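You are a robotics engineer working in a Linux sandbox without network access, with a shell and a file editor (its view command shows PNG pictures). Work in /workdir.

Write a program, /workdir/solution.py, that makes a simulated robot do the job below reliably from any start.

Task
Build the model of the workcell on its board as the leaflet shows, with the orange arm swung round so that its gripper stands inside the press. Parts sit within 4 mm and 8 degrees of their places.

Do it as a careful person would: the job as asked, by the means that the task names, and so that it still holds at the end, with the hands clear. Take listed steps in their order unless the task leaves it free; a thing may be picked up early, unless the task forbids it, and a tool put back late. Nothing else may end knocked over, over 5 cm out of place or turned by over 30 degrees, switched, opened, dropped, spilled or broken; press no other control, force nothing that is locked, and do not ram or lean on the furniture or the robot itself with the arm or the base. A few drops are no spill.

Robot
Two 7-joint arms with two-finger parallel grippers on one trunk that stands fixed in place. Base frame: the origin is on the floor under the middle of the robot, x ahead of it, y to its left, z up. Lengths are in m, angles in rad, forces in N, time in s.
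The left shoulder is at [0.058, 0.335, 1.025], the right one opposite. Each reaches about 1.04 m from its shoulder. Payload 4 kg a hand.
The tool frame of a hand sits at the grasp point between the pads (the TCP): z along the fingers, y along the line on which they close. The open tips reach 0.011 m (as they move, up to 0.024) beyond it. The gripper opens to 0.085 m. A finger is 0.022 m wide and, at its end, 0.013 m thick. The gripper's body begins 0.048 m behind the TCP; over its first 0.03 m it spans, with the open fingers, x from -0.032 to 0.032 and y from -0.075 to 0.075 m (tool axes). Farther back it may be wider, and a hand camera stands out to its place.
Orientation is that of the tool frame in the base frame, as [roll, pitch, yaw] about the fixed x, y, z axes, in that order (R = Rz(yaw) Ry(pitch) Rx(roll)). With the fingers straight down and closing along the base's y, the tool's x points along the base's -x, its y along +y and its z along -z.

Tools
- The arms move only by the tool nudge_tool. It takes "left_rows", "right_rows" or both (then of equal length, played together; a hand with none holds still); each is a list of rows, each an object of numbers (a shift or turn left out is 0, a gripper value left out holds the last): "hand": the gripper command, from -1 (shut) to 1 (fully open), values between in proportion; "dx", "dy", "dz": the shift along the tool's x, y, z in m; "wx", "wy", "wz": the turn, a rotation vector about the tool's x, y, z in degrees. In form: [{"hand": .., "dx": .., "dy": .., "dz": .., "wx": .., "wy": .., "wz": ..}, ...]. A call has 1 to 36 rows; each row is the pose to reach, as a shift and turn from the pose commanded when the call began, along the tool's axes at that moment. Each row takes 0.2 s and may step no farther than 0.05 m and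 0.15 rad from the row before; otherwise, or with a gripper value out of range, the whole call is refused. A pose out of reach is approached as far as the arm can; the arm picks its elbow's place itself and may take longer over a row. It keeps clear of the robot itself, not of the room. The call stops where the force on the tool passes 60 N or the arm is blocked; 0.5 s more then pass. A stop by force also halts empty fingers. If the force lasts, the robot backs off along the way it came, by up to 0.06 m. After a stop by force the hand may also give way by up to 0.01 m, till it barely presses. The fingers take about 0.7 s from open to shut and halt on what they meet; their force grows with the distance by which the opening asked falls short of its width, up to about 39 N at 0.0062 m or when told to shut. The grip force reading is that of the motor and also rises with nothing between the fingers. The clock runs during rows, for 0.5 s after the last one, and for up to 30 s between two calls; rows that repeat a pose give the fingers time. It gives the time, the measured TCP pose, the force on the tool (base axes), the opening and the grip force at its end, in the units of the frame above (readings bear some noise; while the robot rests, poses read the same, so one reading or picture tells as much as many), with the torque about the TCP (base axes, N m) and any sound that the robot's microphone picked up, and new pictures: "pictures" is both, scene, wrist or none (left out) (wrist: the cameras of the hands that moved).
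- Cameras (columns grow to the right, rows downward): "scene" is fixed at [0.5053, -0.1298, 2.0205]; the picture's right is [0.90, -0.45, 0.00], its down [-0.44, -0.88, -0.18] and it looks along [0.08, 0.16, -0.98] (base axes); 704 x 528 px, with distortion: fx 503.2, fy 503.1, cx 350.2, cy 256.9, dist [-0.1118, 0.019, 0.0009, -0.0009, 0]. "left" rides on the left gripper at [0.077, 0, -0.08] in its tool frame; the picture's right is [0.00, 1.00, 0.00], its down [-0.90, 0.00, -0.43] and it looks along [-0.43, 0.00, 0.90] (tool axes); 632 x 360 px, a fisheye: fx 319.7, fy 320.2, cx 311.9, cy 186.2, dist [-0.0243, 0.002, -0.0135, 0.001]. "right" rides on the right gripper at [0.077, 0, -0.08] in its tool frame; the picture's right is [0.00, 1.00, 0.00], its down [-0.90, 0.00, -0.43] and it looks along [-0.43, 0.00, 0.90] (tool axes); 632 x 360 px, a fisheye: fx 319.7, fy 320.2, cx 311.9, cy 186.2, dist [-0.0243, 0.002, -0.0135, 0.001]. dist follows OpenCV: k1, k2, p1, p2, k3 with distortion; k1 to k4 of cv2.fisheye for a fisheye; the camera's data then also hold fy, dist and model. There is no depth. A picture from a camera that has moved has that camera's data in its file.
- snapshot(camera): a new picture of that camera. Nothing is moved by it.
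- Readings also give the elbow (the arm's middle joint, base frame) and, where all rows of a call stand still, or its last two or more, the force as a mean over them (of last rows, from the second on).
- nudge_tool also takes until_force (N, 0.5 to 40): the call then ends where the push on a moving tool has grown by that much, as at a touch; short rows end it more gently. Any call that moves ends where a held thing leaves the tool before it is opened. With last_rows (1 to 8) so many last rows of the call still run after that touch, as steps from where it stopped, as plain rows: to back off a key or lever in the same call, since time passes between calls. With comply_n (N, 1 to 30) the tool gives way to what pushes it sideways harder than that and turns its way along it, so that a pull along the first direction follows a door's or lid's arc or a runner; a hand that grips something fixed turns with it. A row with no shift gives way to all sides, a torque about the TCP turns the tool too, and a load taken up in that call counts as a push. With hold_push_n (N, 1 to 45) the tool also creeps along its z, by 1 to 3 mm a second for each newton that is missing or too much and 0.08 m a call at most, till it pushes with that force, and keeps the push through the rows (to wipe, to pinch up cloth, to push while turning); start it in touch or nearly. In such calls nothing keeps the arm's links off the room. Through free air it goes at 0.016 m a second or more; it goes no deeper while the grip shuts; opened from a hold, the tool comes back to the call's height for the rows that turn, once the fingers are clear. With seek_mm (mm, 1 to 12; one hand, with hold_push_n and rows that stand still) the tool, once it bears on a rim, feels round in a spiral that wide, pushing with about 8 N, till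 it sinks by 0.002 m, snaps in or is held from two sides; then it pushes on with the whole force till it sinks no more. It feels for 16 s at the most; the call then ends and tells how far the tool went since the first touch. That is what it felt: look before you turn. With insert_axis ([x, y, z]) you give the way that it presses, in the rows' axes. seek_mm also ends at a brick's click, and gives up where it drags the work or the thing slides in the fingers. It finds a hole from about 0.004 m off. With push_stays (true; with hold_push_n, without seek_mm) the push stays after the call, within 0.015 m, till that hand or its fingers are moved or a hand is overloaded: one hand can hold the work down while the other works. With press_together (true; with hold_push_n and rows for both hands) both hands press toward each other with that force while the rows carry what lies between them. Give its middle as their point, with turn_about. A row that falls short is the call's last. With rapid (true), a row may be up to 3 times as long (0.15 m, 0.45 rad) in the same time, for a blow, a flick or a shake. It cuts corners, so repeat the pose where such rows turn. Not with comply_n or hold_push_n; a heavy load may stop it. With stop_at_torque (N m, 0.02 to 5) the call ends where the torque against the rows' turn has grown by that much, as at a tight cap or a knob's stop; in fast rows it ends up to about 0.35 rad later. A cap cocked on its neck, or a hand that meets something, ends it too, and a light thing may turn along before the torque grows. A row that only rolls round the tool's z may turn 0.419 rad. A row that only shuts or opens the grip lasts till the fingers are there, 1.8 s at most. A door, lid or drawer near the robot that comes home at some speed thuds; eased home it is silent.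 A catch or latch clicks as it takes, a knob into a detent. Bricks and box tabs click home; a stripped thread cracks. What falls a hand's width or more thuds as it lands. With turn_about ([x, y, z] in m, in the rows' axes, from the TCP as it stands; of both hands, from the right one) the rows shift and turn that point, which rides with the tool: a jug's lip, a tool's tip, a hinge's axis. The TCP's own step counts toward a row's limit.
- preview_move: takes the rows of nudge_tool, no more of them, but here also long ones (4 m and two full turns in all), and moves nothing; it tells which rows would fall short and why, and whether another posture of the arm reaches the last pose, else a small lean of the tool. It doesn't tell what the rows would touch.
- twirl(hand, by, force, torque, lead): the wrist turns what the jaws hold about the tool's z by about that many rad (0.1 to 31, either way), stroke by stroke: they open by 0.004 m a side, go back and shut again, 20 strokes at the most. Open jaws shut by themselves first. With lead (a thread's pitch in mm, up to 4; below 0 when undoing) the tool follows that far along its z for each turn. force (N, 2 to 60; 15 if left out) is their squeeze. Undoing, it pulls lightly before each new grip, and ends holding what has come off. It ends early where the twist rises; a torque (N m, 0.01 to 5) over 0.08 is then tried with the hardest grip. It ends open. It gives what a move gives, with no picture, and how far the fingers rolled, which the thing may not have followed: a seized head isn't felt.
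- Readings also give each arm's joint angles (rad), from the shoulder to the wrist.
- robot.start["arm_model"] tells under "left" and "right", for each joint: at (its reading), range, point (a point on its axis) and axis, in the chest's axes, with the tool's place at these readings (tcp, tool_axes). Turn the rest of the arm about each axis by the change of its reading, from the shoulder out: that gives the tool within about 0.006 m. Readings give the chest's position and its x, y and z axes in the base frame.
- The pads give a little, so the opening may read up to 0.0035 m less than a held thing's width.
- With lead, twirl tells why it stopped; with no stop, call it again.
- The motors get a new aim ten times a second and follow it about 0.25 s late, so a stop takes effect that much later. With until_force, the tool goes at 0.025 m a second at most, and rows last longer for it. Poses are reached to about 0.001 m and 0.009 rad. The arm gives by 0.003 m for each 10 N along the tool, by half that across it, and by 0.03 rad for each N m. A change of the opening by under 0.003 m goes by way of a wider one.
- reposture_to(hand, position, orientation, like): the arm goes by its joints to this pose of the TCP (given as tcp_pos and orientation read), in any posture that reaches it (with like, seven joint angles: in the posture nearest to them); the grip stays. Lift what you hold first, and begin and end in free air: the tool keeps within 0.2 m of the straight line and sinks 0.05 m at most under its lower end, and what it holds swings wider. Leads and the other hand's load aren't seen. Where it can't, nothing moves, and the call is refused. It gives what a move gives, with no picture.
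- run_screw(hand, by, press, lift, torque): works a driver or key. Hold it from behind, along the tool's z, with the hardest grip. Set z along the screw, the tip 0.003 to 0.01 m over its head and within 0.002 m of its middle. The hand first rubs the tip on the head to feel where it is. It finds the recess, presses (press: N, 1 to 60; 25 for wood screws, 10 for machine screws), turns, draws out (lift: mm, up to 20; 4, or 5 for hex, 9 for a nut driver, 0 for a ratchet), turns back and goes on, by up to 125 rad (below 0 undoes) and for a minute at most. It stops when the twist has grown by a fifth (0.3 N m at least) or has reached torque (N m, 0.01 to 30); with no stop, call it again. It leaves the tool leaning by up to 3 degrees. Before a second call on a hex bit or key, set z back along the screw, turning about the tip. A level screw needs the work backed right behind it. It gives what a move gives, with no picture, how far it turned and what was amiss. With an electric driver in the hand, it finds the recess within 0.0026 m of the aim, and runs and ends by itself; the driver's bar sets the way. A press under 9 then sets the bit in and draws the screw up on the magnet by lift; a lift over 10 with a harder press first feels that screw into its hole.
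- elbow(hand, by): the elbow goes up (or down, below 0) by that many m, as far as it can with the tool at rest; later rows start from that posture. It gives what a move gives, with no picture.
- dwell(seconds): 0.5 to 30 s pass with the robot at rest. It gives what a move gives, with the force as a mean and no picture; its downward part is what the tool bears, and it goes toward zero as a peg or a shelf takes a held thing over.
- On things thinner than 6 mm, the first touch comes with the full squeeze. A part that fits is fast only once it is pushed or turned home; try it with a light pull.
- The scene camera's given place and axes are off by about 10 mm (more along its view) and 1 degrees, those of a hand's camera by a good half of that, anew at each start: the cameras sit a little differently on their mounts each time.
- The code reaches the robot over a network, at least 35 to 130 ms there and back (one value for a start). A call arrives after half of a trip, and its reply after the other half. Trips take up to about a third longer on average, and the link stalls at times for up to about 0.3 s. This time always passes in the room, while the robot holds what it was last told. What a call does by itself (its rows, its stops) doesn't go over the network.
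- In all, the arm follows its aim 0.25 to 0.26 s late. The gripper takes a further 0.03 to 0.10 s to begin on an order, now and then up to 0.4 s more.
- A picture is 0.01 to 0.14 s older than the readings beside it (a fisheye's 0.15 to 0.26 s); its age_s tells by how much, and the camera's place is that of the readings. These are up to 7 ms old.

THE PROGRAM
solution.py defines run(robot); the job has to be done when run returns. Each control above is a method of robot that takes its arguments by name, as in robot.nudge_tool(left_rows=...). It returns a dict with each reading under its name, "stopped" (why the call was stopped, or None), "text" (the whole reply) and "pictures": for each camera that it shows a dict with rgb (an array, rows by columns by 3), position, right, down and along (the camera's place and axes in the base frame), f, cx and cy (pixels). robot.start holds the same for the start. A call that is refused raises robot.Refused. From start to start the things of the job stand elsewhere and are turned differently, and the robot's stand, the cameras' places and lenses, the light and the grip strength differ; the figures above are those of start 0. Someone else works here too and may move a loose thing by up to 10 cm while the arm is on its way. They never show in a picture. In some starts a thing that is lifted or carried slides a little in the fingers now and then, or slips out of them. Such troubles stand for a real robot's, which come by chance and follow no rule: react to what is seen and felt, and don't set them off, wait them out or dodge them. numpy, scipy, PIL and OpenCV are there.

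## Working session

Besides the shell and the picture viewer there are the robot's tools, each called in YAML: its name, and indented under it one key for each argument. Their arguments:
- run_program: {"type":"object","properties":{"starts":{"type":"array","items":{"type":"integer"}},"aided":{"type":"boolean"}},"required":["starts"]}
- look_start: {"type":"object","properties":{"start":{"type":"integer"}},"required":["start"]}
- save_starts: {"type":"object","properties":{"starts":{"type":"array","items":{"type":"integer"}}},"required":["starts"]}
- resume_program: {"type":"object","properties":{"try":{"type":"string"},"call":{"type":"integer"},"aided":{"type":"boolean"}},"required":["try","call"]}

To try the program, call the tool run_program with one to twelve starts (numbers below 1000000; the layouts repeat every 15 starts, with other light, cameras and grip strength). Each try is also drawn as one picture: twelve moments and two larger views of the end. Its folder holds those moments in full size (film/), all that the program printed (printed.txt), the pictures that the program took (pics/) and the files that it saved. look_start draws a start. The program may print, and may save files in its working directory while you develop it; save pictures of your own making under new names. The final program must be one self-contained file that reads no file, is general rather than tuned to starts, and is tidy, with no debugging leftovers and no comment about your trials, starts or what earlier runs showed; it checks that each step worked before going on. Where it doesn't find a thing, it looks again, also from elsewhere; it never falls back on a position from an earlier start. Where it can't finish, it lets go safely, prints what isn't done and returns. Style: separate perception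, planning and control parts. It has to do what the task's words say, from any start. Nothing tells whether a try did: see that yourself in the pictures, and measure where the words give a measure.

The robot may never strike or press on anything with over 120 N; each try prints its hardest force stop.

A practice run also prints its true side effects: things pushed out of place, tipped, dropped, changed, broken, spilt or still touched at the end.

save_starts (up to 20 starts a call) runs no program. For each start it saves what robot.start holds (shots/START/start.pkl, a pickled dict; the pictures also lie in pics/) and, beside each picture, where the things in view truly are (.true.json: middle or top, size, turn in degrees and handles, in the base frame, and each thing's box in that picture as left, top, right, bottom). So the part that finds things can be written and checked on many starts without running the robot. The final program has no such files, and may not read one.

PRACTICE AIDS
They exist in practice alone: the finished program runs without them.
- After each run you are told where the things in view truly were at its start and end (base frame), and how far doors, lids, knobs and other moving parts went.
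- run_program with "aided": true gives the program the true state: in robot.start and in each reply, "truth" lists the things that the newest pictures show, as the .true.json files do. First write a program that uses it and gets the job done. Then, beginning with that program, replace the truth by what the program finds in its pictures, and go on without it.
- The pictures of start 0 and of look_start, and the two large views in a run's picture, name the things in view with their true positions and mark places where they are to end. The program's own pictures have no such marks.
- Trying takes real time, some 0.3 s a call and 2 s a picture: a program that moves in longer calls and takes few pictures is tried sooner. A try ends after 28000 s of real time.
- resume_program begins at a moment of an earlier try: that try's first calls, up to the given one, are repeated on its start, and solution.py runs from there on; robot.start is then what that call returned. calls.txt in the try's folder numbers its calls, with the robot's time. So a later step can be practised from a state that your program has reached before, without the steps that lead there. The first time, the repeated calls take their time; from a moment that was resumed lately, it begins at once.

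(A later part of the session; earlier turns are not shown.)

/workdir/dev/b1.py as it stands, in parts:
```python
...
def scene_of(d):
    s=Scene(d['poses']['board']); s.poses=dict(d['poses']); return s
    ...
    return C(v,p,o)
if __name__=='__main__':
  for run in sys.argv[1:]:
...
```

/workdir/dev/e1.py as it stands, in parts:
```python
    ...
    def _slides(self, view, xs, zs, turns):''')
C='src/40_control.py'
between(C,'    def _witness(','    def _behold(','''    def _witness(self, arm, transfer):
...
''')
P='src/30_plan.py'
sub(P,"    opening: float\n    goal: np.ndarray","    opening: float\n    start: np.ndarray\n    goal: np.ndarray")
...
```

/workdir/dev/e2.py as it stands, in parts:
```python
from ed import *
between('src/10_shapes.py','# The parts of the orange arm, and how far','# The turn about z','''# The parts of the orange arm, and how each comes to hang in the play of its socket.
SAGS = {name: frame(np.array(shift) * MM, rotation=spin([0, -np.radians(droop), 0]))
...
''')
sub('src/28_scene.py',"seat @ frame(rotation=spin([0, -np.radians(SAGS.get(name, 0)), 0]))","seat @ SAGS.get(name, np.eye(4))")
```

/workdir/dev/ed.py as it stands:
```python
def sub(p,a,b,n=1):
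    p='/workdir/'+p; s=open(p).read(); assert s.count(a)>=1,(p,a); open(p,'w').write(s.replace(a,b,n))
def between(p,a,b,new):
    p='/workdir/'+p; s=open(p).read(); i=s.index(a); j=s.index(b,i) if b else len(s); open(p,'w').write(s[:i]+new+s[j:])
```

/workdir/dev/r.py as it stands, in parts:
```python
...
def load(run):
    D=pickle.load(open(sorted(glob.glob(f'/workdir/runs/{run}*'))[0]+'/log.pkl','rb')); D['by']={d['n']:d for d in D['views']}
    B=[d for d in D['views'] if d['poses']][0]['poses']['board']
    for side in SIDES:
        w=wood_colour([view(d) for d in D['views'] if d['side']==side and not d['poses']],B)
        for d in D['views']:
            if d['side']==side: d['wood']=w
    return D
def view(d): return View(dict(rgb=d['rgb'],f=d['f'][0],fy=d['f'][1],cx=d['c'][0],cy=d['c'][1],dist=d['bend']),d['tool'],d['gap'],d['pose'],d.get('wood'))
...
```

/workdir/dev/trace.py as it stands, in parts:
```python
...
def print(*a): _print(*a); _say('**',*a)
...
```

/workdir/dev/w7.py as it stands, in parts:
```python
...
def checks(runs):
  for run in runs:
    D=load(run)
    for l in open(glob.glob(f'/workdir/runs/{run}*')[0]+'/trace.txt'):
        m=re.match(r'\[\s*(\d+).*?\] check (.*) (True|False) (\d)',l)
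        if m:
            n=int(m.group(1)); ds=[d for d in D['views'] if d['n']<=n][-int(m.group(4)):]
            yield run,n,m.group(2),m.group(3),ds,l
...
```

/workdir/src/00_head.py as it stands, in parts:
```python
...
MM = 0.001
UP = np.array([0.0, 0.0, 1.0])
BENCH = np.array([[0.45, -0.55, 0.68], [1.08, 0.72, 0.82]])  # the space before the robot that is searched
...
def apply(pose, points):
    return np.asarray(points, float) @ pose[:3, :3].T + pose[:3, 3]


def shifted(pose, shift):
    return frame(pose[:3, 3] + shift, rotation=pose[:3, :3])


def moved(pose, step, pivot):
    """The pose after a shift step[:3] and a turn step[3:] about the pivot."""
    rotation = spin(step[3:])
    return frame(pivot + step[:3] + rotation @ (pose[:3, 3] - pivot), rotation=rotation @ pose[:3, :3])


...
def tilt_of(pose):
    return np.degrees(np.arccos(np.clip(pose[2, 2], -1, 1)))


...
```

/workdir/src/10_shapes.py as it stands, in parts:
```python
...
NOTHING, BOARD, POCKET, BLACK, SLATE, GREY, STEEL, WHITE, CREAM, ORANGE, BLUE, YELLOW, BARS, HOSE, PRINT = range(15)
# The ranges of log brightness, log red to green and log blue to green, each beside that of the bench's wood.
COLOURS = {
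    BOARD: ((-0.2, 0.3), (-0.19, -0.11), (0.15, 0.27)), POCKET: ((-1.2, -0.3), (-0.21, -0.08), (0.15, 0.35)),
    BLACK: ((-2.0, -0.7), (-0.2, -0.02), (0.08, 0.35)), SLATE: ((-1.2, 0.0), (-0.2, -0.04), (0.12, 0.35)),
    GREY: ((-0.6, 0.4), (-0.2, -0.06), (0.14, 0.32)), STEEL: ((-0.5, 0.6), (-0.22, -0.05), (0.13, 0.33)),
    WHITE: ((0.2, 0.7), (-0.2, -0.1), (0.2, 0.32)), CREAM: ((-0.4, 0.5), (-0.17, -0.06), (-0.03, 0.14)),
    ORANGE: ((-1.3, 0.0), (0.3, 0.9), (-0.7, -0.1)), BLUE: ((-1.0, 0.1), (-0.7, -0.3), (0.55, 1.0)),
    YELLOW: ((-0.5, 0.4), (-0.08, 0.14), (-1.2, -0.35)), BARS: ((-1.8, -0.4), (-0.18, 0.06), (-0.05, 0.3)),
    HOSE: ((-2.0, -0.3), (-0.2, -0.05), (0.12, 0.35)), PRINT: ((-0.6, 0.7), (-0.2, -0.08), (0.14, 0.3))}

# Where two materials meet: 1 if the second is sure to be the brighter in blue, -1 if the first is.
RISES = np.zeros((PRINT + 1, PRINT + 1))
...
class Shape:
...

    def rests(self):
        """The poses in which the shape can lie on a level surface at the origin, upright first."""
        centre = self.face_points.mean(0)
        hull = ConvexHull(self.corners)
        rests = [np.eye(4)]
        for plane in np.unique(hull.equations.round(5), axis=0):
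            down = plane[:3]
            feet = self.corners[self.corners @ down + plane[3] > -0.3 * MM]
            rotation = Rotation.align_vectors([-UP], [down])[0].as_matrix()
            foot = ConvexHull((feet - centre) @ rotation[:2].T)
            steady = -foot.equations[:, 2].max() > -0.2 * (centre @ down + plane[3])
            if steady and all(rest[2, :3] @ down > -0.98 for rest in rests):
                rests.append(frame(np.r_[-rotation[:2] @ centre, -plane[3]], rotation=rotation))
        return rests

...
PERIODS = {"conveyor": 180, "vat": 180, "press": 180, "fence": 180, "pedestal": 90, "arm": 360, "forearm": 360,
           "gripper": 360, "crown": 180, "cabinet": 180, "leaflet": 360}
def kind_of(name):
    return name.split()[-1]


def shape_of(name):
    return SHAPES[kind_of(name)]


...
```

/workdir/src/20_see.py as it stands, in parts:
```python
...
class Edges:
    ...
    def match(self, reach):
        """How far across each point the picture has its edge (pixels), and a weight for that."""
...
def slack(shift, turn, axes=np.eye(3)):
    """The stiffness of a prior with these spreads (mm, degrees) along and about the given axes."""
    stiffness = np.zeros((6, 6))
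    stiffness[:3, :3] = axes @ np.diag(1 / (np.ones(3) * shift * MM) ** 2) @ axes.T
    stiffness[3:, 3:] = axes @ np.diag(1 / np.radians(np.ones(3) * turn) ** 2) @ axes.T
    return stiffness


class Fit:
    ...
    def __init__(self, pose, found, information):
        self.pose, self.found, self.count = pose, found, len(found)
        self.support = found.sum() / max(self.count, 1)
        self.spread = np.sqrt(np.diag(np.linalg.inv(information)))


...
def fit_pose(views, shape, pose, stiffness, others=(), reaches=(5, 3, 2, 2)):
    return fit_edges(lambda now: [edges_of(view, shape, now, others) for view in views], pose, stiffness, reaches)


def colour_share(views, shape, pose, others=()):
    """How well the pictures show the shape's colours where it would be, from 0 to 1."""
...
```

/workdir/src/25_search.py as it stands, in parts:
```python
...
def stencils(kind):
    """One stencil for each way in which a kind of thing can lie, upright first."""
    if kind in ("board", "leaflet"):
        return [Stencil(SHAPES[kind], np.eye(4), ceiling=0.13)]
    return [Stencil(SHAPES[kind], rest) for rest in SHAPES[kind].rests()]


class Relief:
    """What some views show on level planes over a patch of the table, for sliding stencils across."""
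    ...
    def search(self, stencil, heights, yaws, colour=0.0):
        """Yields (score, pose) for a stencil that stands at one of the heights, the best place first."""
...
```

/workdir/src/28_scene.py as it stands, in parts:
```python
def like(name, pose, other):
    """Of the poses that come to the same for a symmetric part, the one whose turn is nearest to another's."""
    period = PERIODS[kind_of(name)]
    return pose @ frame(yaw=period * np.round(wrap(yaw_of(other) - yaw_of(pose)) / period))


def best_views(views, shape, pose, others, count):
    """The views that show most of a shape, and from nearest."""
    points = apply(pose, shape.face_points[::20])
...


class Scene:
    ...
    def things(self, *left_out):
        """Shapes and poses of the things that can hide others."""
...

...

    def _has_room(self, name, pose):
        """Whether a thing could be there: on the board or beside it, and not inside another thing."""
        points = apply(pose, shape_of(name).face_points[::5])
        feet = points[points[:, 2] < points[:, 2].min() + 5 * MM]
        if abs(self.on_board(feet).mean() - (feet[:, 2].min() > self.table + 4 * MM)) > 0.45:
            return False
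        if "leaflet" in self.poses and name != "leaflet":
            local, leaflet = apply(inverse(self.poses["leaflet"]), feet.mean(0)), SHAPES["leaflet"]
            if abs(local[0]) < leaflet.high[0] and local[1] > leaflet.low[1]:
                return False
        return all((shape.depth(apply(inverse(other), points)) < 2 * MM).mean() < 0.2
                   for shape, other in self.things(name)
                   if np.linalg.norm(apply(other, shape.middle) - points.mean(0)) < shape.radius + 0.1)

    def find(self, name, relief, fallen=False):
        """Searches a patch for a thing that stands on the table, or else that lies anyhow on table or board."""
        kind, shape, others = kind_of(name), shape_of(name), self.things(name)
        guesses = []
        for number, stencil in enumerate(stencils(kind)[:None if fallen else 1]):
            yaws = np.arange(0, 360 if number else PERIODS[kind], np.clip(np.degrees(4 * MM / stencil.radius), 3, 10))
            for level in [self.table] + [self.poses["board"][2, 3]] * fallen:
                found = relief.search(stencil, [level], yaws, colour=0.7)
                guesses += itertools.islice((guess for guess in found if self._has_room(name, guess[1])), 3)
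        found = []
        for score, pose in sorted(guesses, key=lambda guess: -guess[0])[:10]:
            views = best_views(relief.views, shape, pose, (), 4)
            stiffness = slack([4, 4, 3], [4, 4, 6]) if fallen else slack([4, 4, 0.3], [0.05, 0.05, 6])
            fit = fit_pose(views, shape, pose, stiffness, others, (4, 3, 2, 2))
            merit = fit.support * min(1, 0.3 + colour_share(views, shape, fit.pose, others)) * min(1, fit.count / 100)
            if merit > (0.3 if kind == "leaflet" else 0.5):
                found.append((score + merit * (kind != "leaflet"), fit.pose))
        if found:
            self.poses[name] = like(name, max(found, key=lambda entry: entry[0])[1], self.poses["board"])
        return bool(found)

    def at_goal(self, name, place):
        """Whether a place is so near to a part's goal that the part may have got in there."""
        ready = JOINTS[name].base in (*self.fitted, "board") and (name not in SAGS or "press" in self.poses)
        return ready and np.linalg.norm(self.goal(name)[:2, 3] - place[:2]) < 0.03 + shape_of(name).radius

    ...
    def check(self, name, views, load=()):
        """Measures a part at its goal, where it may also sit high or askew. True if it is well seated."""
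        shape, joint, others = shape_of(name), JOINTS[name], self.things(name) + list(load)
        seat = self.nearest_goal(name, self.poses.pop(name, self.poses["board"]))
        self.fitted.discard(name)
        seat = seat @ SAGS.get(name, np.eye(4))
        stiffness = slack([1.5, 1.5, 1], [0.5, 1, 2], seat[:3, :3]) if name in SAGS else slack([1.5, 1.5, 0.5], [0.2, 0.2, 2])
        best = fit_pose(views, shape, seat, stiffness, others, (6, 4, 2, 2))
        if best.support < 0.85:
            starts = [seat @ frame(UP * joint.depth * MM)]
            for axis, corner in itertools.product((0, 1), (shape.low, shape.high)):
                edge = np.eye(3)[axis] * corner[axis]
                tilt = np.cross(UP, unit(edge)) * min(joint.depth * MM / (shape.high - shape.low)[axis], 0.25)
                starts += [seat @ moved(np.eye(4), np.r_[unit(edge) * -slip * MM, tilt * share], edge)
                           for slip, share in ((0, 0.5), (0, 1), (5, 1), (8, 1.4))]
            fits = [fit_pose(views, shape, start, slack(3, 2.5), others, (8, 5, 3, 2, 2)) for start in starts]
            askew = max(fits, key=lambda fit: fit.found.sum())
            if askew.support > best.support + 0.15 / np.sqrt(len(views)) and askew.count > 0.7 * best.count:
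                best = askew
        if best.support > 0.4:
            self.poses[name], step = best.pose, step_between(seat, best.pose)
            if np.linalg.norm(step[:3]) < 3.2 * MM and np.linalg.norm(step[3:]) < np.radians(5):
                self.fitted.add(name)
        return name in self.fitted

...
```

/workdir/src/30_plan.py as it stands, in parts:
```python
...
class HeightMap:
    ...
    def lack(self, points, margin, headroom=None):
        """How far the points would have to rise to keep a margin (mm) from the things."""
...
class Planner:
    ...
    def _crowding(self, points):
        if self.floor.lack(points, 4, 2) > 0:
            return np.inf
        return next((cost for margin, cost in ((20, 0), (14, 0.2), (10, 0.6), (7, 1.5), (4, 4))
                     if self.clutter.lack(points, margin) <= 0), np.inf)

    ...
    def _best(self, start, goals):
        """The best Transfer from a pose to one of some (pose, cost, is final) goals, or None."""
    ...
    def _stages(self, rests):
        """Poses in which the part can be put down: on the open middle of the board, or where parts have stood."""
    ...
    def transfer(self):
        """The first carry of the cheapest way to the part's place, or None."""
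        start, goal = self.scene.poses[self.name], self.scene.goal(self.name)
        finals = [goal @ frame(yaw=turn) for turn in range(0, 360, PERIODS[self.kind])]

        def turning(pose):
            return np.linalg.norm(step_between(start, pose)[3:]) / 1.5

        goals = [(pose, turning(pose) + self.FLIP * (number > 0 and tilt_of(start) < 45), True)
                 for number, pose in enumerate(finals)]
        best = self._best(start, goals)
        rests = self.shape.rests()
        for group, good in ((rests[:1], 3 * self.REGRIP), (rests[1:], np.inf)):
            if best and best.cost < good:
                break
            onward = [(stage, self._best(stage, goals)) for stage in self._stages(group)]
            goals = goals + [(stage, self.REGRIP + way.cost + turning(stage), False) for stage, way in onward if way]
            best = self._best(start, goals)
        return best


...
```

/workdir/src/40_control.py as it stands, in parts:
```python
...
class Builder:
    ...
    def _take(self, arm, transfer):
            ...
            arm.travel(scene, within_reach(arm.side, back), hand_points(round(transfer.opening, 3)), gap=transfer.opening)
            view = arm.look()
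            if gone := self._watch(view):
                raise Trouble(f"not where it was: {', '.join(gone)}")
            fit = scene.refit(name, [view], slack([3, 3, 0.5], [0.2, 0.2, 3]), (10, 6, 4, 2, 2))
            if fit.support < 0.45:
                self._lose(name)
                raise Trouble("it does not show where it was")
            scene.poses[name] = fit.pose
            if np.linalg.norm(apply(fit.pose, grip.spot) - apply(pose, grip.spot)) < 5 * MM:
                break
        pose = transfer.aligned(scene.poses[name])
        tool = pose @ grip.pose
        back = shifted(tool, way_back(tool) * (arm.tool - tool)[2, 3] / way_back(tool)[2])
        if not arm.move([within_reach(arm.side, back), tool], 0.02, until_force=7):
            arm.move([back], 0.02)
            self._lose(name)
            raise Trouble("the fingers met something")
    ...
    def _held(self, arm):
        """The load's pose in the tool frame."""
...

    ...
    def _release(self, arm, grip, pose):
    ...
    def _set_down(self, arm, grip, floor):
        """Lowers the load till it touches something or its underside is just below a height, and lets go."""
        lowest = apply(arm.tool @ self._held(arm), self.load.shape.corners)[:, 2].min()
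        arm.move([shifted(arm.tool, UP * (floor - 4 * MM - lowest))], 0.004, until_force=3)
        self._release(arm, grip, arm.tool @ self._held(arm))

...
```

```bash
cd /workdir/dev && python - <<'E'
from ed import *
between('src/10_shapes.py','COLOURS = {','# Where two materials','''COLOURS = {
    BOARD: ((-0.2, 0.3), (-0.19, -0.11), (0.15, 0.27)), POCKET: ((-1.2, -0.3), (-0.21, -0.08), (0.15, 0.35)),
    BLACK: ((-2.0, -0.7), (-0.2, -0.02), (0.08, 0.35)), SLATE: ((-1.5, -0.2), (-0.2, -0.04), (0.12, 0.35)),
    GREY: ((-0.7, 0.4), (-0.2, -0.07), (0.14, 0.32)), STEEL: ((-0.6, 0.6), (-0.22, -0.06), (0.13, 0.33)),
    WHITE: ((0.2, 0.7), (-0.2, -0.1), (0.2, 0.32)), CREAM: ((-0.5, 0.5), (-0.15, -0.06), (-0.03, 0.13)),
    ORANGE: ((-1.3, 0.1), (0.22, 0.9), (-0.8, 0.0)), BLUE: ((-1.0, 0.1), (-0.7, -0.3), (0.55, 1.0)),
    YELLOW: ((-0.7, 0.4), (-0.08, 0.14), (-1.5, -0.35)), BARS: ((-1.8, -0.4), (-0.18, 0.06), (-0.1, 0.3)),
    HOSE: ((-2.0, -0.3), (-0.2, -0.05), (0.12, 0.35)), PRINT: ((-0.6, 0.7), (-0.2, -0.08), (0.14, 0.3))}

''')
sub('src/28_scene.py','''        if best.support > 0.4:
            self.poses[name], step''','''        if best.support > 0.4 and best.support * colour_share(views, shape, best.pose, others) > 0.27:
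            self.poses[name], step''')
E
cat > w9.py <<'E'
from b1 import *
import re
def finds(runs):
  for run in runs:
    D=load(run); k=0; last=None
    for l in open(glob.glob(f'/workdir/runs/{run}*')[0]+'/trace.txt'):
        m=re.match(r'\[\s*(\d+).*?\] find (.*) (True|False)',l)
        if m:
            n=int(m.group(1)); name=m.group(2); k=k+1 if last==(name,'False') else 0; last=(name,m.group(3))
            ds=[d for d in D['views'] if d['n']<=n][-[2,4,14][k%3]:]
            yield run,n,name,ds,l
def patch(ds):
    views=[view(d) for d in ds]
    if len(ds)>4: return Relief(views,*BENCH[:,:2],0.12,3*MM)
    c=np.mean([v.pose[:3,3]+v.pose[:3,2]*(0.74-v.pose[2,3])/v.pose[2,2] for v in views],0)[:2]
    return Relief(views,c-0.16,c+0.16,0.12)
def cands(self,name,relief,fallen=True):
        kind, shape, others = kind_of(name), shape_of(name), self.things(name)
        guesses = []
        for number, stencil in enumerate(stencils(kind)[:None if fallen else 1]):
            yaws = np.arange(0, 360 if number else PERIODS[kind], np.clip(np.degrees(4 * MM / stencil.radius), 3, 10))
            for level in [self.table] + [self.poses["board"][2, 3]] * fallen:
                found = relief.search(stencil, [level], yaws, colour=0.7)
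                guesses += itertools.islice((guess+(number,) for guess in found if self._has_room(name, guess[1])), 3)
        for score, pose,number in sorted(guesses, key=lambda guess: -guess[0])[:10]:
            views = best_views(relief.views, shape, pose, (), 4)
            fit = fit_pose(views, shape, pose, slack([4, 4, 3], [4, 4, 6]), others, (4, 3, 2, 2))
            yield score,number,fit,colour_share(views, shape, fit.pose, others)
if __name__=='__main__':
  for run,n,name,ds,l in finds(sys.argv[1:]):
    s=scene_of(ds[-1]); s.poses.pop(name,0); t=[t for t in ds[-1]['truth'] if NAMES.get(t['name'])==kind_of(name)]
    print(run,n,name,len(ds),[(x['centre'],x['tilt']) for x in t])
    for score,number,f,c in cands(s,name,patch(ds)):
        e=min([np.linalg.norm(apply(f.pose,shape_of(name).middle)-x['centre'])*1e3 for x in t]+[999])
        if f.support*min(1,.3+c)>0.4: print(f"    sc {score:.2f} rest {number} tilt {tilt_of(f.pose):.0f} sup {f.support:.2f}/{f.count} col {c:.2f} err {e:.0f}")
E
python w9.py 021_start41 021_start42 021_start43 021_start44 021_start45 2>&1 | head -120
```

```text
021_start41 58 conveyor 2 [([0.754, -0.342, 0.767], 0)]
    sc 1.30 rest 0 tilt 0 sup 0.98/453 col 0.82 err 1
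    sc 0.96 rest 0 tilt 0 sup 0.56/434 col 0.59 err 19
    sc 0.89 rest 0 tilt 0 sup 0.56/437 col 0.60 err 21
021_start41 225 left fence 2 [([0.838, 0.271, 0.79], 0), ([0.78, 0.04, 0.796], 0)]
    sc 1.13 rest 0 tilt 1 sup 0.98/489 col 0.78 err 1
021_start41 280 pedestal 2 [([0.628, 0.031, 0.775], 0)]
    sc 1.14 rest 0 tilt 1 sup 0.78/299 col 0.91 err 3
    sc 1.09 rest 7 tilt 130 sup 0.48/296 col 0.91 err 11
    sc 1.08 rest 5 tilt 130 sup 0.48/299 col 0.92 err 10
    sc 1.06 rest 4 tilt 130 sup 0.46/300 col 0.91 err 11
    sc 1.05 rest 2 tilt 130 sup 0.45/299 col 0.92 err 11
    sc 1.03 rest 2 tilt 129 sup 0.45/337 col 0.91 err 11
    sc 0.92 rest 8 tilt 88 sup 0.43/270 col 0.94 err 18
021_start41 327 pedestal 2 [([0.573, -0.227, 0.761], 0)]
    sc 1.12 rest 0 tilt 1 sup 0.91/226 col 0.84 err 1
    sc 0.97 rest 2 tilt 132 sup 0.53/276 col 0.93 err 10
    sc 0.96 rest 4 tilt 129 sup 0.57/249 col 0.94 err 13
    sc 0.95 rest 6 tilt 90 sup 0.43/299 col 0.87 err 145
    sc 0.94 rest 7 tilt 129 sup 0.57/251 col 0.92 err 13
    sc 0.93 rest 3 tilt 90 sup 0.43/300 col 0.89 err 145
    sc 0.92 rest 5 tilt 129 sup 0.56/247 col 0.92 err 13
021_start41 427 gripper 2 [([0.685, -0.184, 0.746], 0)]
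    sc 1.14 rest 1 tilt 177 sup 0.91/319 col 0.92 err 3
    sc 1.12 rest 0 tilt 0 sup 0.98/451 col 0.96 err 1
    sc 0.94 rest 2 tilt 90 sup 0.59/244 col 0.75 err 12
    sc 0.92 rest 3 tilt 89 sup 0.59/245 col 0.79 err 10
021_start41 447 gripper 2 [([0.685, -0.184, 0.746], 0)]
    sc 1.12 rest 1 tilt 177 sup 0.95/277 col 0.91 err 3
    sc 1.11 rest 0 tilt 2 sup 0.98/462 col 0.95 err 1
    sc 0.95 rest 2 tilt 90 sup 0.63/256 col 0.79 err 12
    sc 0.90 rest 3 tilt 90 sup 0.61/254 col 0.79 err 10
021_start41 453 gripper 2 [([0.685, -0.184, 0.746], 0)]
    sc 1.10 rest 0 tilt 0 sup 0.97/459 col 0.93 err 2
    sc 1.10 rest 1 tilt 177 sup 0.95/276 col 0.92 err 4
    sc 0.90 rest 2 tilt 90 sup 0.62/256 col 0.77 err 11
    sc 0.87 rest 3 tilt 90 sup 0.58/250 col 0.78 err 9
021_start41 459 gripper 2 [([0.685, -0.184, 0.746], 0)]
    sc 1.11 rest 0 tilt 1 sup 0.96/462 col 0.94 err 1
    sc 1.11 rest 1 tilt 177 sup 0.96/275 col 0.92 err 3
    sc 0.96 rest 2 tilt 90 sup 0.60/255 col 0.77 err 12
    sc 0.93 rest 3 tilt 90 sup 0.62/266 col 0.78 err 11
021_start41 465 gripper 2 [([0.685, -0.184, 0.746], 0)]
    sc 1.12 rest 0 tilt 1 sup 0.97/466 col 0.94 err 2
    sc 1.10 rest 1 tilt 177 sup 0.94/277 col 0.91 err 4
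    sc 0.96 rest 2 tilt 90 sup 0.62/246 col 0.78 err 11
    sc 0.91 rest 3 tilt 90 sup 0.62/249 col 0.79 err 10
021_start42 269 gripper 2 [([0.776, -0.219, 0.746], 0)]
    sc 1.13 rest 1 tilt 177 sup 0.95/321 col 0.94 err 4
    sc 1.11 rest 0 tilt 0 sup 0.98/456 col 0.97 err 2
    sc 0.98 rest 0 tilt 1 sup 0.53/495 col 0.74 err 6
    sc 0.96 rest 2 tilt 93 sup 0.67/271 col 0.84 err 9
    sc 0.94 rest 3 tilt 90 sup 0.59/292 col 0.85 err 10
021_start42 275 gripper 2 [([0.776, -0.219, 0.746], 0)]
    sc 1.13 rest 1 tilt 177 sup 0.94/317 col 0.94 err 2
    sc 1.12 rest 0 tilt 1 sup 0.96/461 col 0.96 err 1
    sc 0.99 rest 2 tilt 93 sup 0.70/275 col 0.86 err 10
    sc 0.98 rest 3 tilt 90 sup 0.60/291 col 0.85 err 11
021_start42 281 gripper 2 [([0.776, -0.219, 0.746], 0)]
    sc 1.12 rest 1 tilt 177 sup 0.95/316 col 0.94 err 2
    sc 1.11 rest 0 tilt 0 sup 0.98/459 col 0.97 err 1
    sc 0.99 rest 3 tilt 92 sup 0.66/282 col 0.85 err 10
    sc 0.99 rest 2 tilt 88 sup 0.65/293 col 0.83 err 9
021_start42 287 gripper 2 [([0.776, -0.219, 0.746], 0)]
    sc 1.13 rest 1 tilt 176 sup 0.94/316 col 0.94 err 2
    sc 1.11 rest 0 tilt 1 sup 0.99/467 col 0.97 err 1
    sc 0.98 rest 2 tilt 87 sup 0.55/307 col 0.85 err 12
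    sc 0.98 rest 3 tilt 90 sup 0.62/274 col 0.85 err 10
021_start43 176 left fence 2 [([0.865, 0.421, 0.79], 0), ([0.78, 0.039, 0.796], 0)]
    sc 1.05 rest 0 tilt 1 sup 0.84/409 col 0.87 err 2
021_start43 350 gripper 2 [([0.692, -0.212, 0.746], 0)]
    sc 1.12 rest 0 tilt 1 sup 0.94/416 col 0.95 err 1
    sc 1.04 rest 1 tilt 176 sup 0.89/261 col 0.89 err 2
    sc 0.95 rest 2 tilt 89 sup 0.55/220 col 0.79 err 13
021_start43 356 gripper 2 [([0.692, -0.212, 0.746], 0)]
    sc 1.13 rest 0 tilt 1 sup 0.97/465 col 0.94 err 1
    sc 1.05 rest 1 tilt 176 sup 0.92/289 col 0.90 err 2
    sc 0.93 rest 2 tilt 89 sup 0.56/241 col 0.75 err 7
    sc 0.90 rest 3 tilt 90 sup 0.61/241 col 0.76 err 13
021_start43 409 crown 2 [([0.595, 0.44, 0.75], 0)]
    sc 1.22 rest 3 tilt 179 sup 1.00/184 col 0.69 err 2
    sc 1.14 rest 0 tilt 1 sup 0.93/287 col 0.59 err 2
    sc 0.92 rest 3 tilt 180 sup 0.52/183 col 0.63 err 14
    sc 0.87 rest 3 tilt 179 sup 0.55/280 col 0.60 err 14
021_start43 430 crown 2 [([0.595, 0.44, 0.75], 0)]
    sc 1.23 rest 3 tilt 180 sup 1.00/184 col 0.71 err 1
    sc 1.16 rest 0 tilt 0 sup 0.95/288 col 0.60 err 1
    sc 0.91 rest 3 tilt 180 sup 0.51/234 col 0.60 err 13
    sc 0.91 rest 3 tilt 180 sup 0.43/234 col 0.65 err 14
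021_start43 465 crown 2 [([0.616, -0.268, 0.78], 90)]
    sc 1.16 rest 2 tilt 90 sup 0.99/165 col 0.73 err 3
    sc 1.15 rest 4 tilt 90 sup 0.99/177 col 0.71 err 3
021_start43 572 crown 2 [([0.616, -0.265, 0.78], 90)]
    sc 1.23 rest 2 tilt 89 sup 0.98/183 col 0.77 err 2
    sc 1.22 rest 4 tilt 91 sup 0.99/181 col 0.78 err 1
```

```bash
cd /workdir/dev && python - <<'E'
from ed import *
sub('src/20_see.py','''        self.support = found.sum() / max(self.count, 1)
''','''        self.support, self.evidence = found.sum() / max(self.count, 1), 2 * found.sum() - self.count
''')
between('src/28_scene.py','''                found.append((score + merit''','''    def at_goal''','''                found.append((score + merit * (kind != "leaflet"), fit))
        if found:
            place = apply(max(found, key=lambda entry: entry[0])[1].pose, shape.middle)
            rivals = [fit for _, fit in found if np.linalg.norm(apply(fit.pose, shape.middle) - place) < 0.015]
            self.poses[name] = like(name, max(rivals, key=lambda fit: fit.evidence).pose, self.poses["board"])
        return bool(found)

''')
E
cd ../runs; grep -h "PLAN\|\*\*" 021_start43/trace.txt | cut -c1-150 | tail -32; grep -h "PLAN gripper" 021_start4[0-24-6]/trace.txt | cut -c1-150
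```

```text
[ 42  68.9] PLAN conveyor right c0.4 w42 s[ 0.  0. 44.] tw0 lean5 h31>-0 r681>668 final True
[ 66 129.6] PLAN press left c0.2 w43 s[ 0.   0.  63.5] tw0 lean0 h16>-0 r659>599 final True
[ 91 168.1] ** press SLID [-0.66  0.04 -3.9   0.05 -0.34  0.08]
[101 181.2] PLAN vat left c0.1 w50 s[ 0.  0. 72.] tw0 lean0 h8>-0 r688>703 final True
[123 212.0] PLAN right fence left c4.4 w4 s[-15.   0.  88.] tw20 lean55 h-52>-90 r716>721 final True
[158 257.9] PLAN left fence left c3.7 w4 s[ 0.  0. 88.] tw50 lean35 h-44>-90 r706>725 final True
[169 277.8] ** left fence: the grip missed
[176 286.0] PLAN left fence left c3.4 w4 s[ 0.  0. 88.] tw0 lean45 h-44>-90 r685>723 final True
[219 341.9] PLAN pedestal right c0.1 w44 s[ 0.   0.  16.5] tw0 lean5 h93>90 r566>697 final True
[246 378.4] PLAN arm right c0.4 w18 s[-11.   0.  50.] tw0 lean10 h110>90 r583>695 final True
[269 410.6] PLAN forearm right c0.6 w19 s[0. 0. 9.] tw0 lean10 h78>90 r615>701 final True
[292 440.1] PLAN gripper right c5.9 w18 s[0. 0. 8.] tw0 lean0 h-89>-90 r711>642 final False
[309 478.0] PLAN gripper right c5.7 w18 s[0. 0. 8.] tw0 lean0 h-90>-90 r640>642 final False
[324 508.0] PLAN gripper right c5.7 w18 s[0. 0. 8.] tw0 lean0 h-90>-90 r643>642 final False
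[339 538.4] PLAN gripper right c5.7 w18 s[0. 0. 8.] tw0 lean0 h90>90 r638>642 final False
[343 561.1] ** gripper: it does not show where it was
[350 569.2] ** gripper: no way to grip it was found
[356 604.5] PLAN gripper right c1.7 w18 s[0. 0. 8.] tw0 lean24 h87>90 r630>715 final True
[393 662.5] PLAN crown left c0.3 w54 s[ 0.  0. 11.] tw0 lean0 h-12>-0 r554>612 final True
[403 677.6] ** crown: stopped in row 6 (left hand): the held thing left the tool; the commanded pose is now the measured one
[422 705.3] ** crown: no way to grip it was found
[430 745.8] PLAN crown left c14.0 w54 s[ 0.  0. 11.] tw0 lean-15 h6>-0 r629>668 final False
[443 796.3] ** crown SLID [ 1.56  0.06 -2.37 -0.1   0.7  -0.05]
[446 801.0] PLAN crown right c3.7 w54 s[ 0.  0. 11.] tw0 lean-25 h-0>-0 r703>642 final True
[458 824.0] ** crown: the grip missed
[465 831.6] PLAN crown right c4.4 w54 s[ 0.  0. 11.] tw0 lean-15 h0>-0 r648>638 final True
[555 1014.2] ** crown: it does not go in
[555 1014.2] PLAN crown right c6.7 w54 s[ 0.  0. 11.] tw0 lean-25 h0>-0 r700>642 final True
[565 1026.2] ** crown: the grip missed
[572 1034.5] PLAN crown left c4.2 w54 s[ 0.  0. 11.] tw0 lean76 h0>-0 r671>689 final True
[598 1077.8] PLAN cabinet left c0.8 w52 s[ 0.  0. 26.] tw0 lean-5 h95>90 r558>614 final True
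[635 1137.2] ** The model is built.
[259 402.6] PLAN gripper right c4.5 w18 s[0. 0. 8.] tw-20 lean25 h87>90 r713>710 final True
[395 639.1] PLAN gripper right c6.5 w18 s[0. 0. 8.] tw0 lean5 h-63>-90 r719>647 final False
[411 678.5] PLAN gripper right c1.5 w18 s[0. 0. 8.] tw0 lean25 h90>90 r628>705 final True
[252 388.9] PLAN gripper right c7.1 w18 s[0. 0. 8.] tw0 lean10 h-66>-90 r722>652 final False
[287 534.9] PLAN gripper right c7.0 w18 s[0. 0. 8.] tw0 lean-6 h114>90 r727>645 final False
[302 572.6] PLAN gripper right c1.6 w18 s[0. 0. 8.] tw0 lean25 h90>90 r624>709 final True
[276 422.5] PLAN gripper right c1.8 w18 s[0. 0. 8.] tw0 lean25 h92>90 r714>711 final True
[266 402.9] PLAN gripper right c3.5 w18 s[0. 0. 8.] tw-10 lean25 h91>90 r722>713 final True
[346 501.6] PLAN gripper right c5.0 w18 s[0. 0. 8.] tw0 lean25 h91>90 r721>710 final True
[425 596.1] PLAN gripper right c6.8 w18 s[0. 0. 8.] tw0 lean5 h91>30 r717>499 final False
[443 636.2] PLAN gripper right c6.4 w18 s[0. 0. 8.] tw0 lean0 h30>30 r525>528 final False
[458 670.7] PLAN gripper right c6.4 w18 s[0. 0. 8.] tw0 lean-0 h30>30 r527>528 final False
[473 706.0] PLAN gripper right c6.4 w18 s[0. 0. 8.] tw0 lean-0 h30>30 r528>528 final False
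[488 741.5] PLAN gripper left c2.0 w18 s[0. 0. 8.] tw0 lean20 h30>90 r685>646 final True
[254 412.8] PLAN gripper right c5.0 w18 s[0. 0. 8.] tw-20 lean25 h88>90 r727>710 final True
```

```bash
cd /workdir/dev && python - <<'E'
from ed import *
sub('src/10_shapes.py','''    def rests(self):''','''    @functools.cached_property
    def rests(self):''')
sub('src/25_search.py','SHAPES[kind].rests()','SHAPES[kind].rests')
sub('src/30_plan.py','self.shape.rests()','self.shape.rests')
sub('src/28_scene.py','''    def _has_room(self''','''    def settled(self, name, pose):
        """The pose in which a part rests on the table or the board, if there is one close to the given pose."""
        shape = shape_of(name)
        rest = max(shape.rests, key=lambda rest: rest[2, :3] @ pose[2, :3])
        tilt = np.cross(pose[:3, :3] @ rest[2, :3], UP)
        level = moved(pose, np.r_[0, 0, 0, tilt], apply(pose, shape.middle))
        lowest = apply(level, shape.corners)[:, 2].min()
        rise = min(self.table - lowest, self.poses["board"][2, 3] - lowest, key=abs)
        return shifted(level, UP * rise) if np.linalg.norm(tilt) < 0.06 and abs(rise) < 4 * MM else pose

    def _has_room(self''')
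sub('src/28_scene.py','''            self.poses[name] = like(name, max(rivals, key=lambda fit: fit.evidence).pose, self.poses["board"])
''','''            pose = max(rivals, key=lambda fit: fit.evidence).pose
            self.poses[name] = like(name, self.settled(name, pose), self.poses["board"])
''')
sub('src/40_control.py','''        self._release(arm, grip, arm.tool @ self._held(arm))''','''        self._release(arm, grip, self.scene.settled(self.load.name, arm.tool @ self._held(arm)))''')
sub('src/40_control.py','''            scene.poses[name] = fit.pose
            if np.linalg''','''            scene.poses[name] = scene.settled(name, fit.pose)
            if np.linalg''')
sub('src/30_plan.py','self.floor.lack(points, 4, 2) > 0','self.floor.lack(points, 4, 1.2) > 0')
sub('src/30_plan.py','''            onward = [(stage, self._best(stage, goals)) for stage in self._stages(group)]
''','''            stages = [stage for stage in self._stages(group) if np.linalg.norm(stage - start) > 0.03]
            onward = [(stage, self._best(stage, goals)) for stage in stages]
''')
E
grep -n "def _search" -A22 ../src/40_control.py | head -5; cat subset.py x1.py | head -60
```

```text
177:    def _search(self, name):
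178-        """Looks for a part in its goal and around where it was last seen, then all over the bench."""
179-        scene, centre, views = self.scene, self.scene.poses["board"][:3, 3], []
180-        if name in self.last_seen:
181-            near = np.r_[self.last_seen[name][:2], scene.table]

_und=Builder.undone
Builder.undone=lambda s:[n for n in _und(s) if n in ('press','pedestal','arm','forearm','gripper')]

_ins=Builder._insert
def _insert(s,arm,transfer,witness):
    if transfer.name!='gripper': return _ins(s,arm,transfer,witness)
    depth=0.0126; o=s.scene.outward(); rob=arm.robot
    for by,bx in ((0,0),(1.5,0),(-1,0),(-3.5,0),(0,1),(0,-3.5),(0,0)):
        seated=s._line_up(arm,transfer,witness,depth+3*MM)
        seated=shifted(seated,(-by*o+bx*np.cross(UP,o))*MM); _say('VARIANT',by,bx)
        s._slip_on(arm,seated,depth,witness)
        arm.move([shifted(arm.tool,UP*(seated[2,3]+depth+8*MM-arm.tool[2,3]))],0.004)
    return _ins(s,arm,transfer,witness)
Builder._insert=_insert
```

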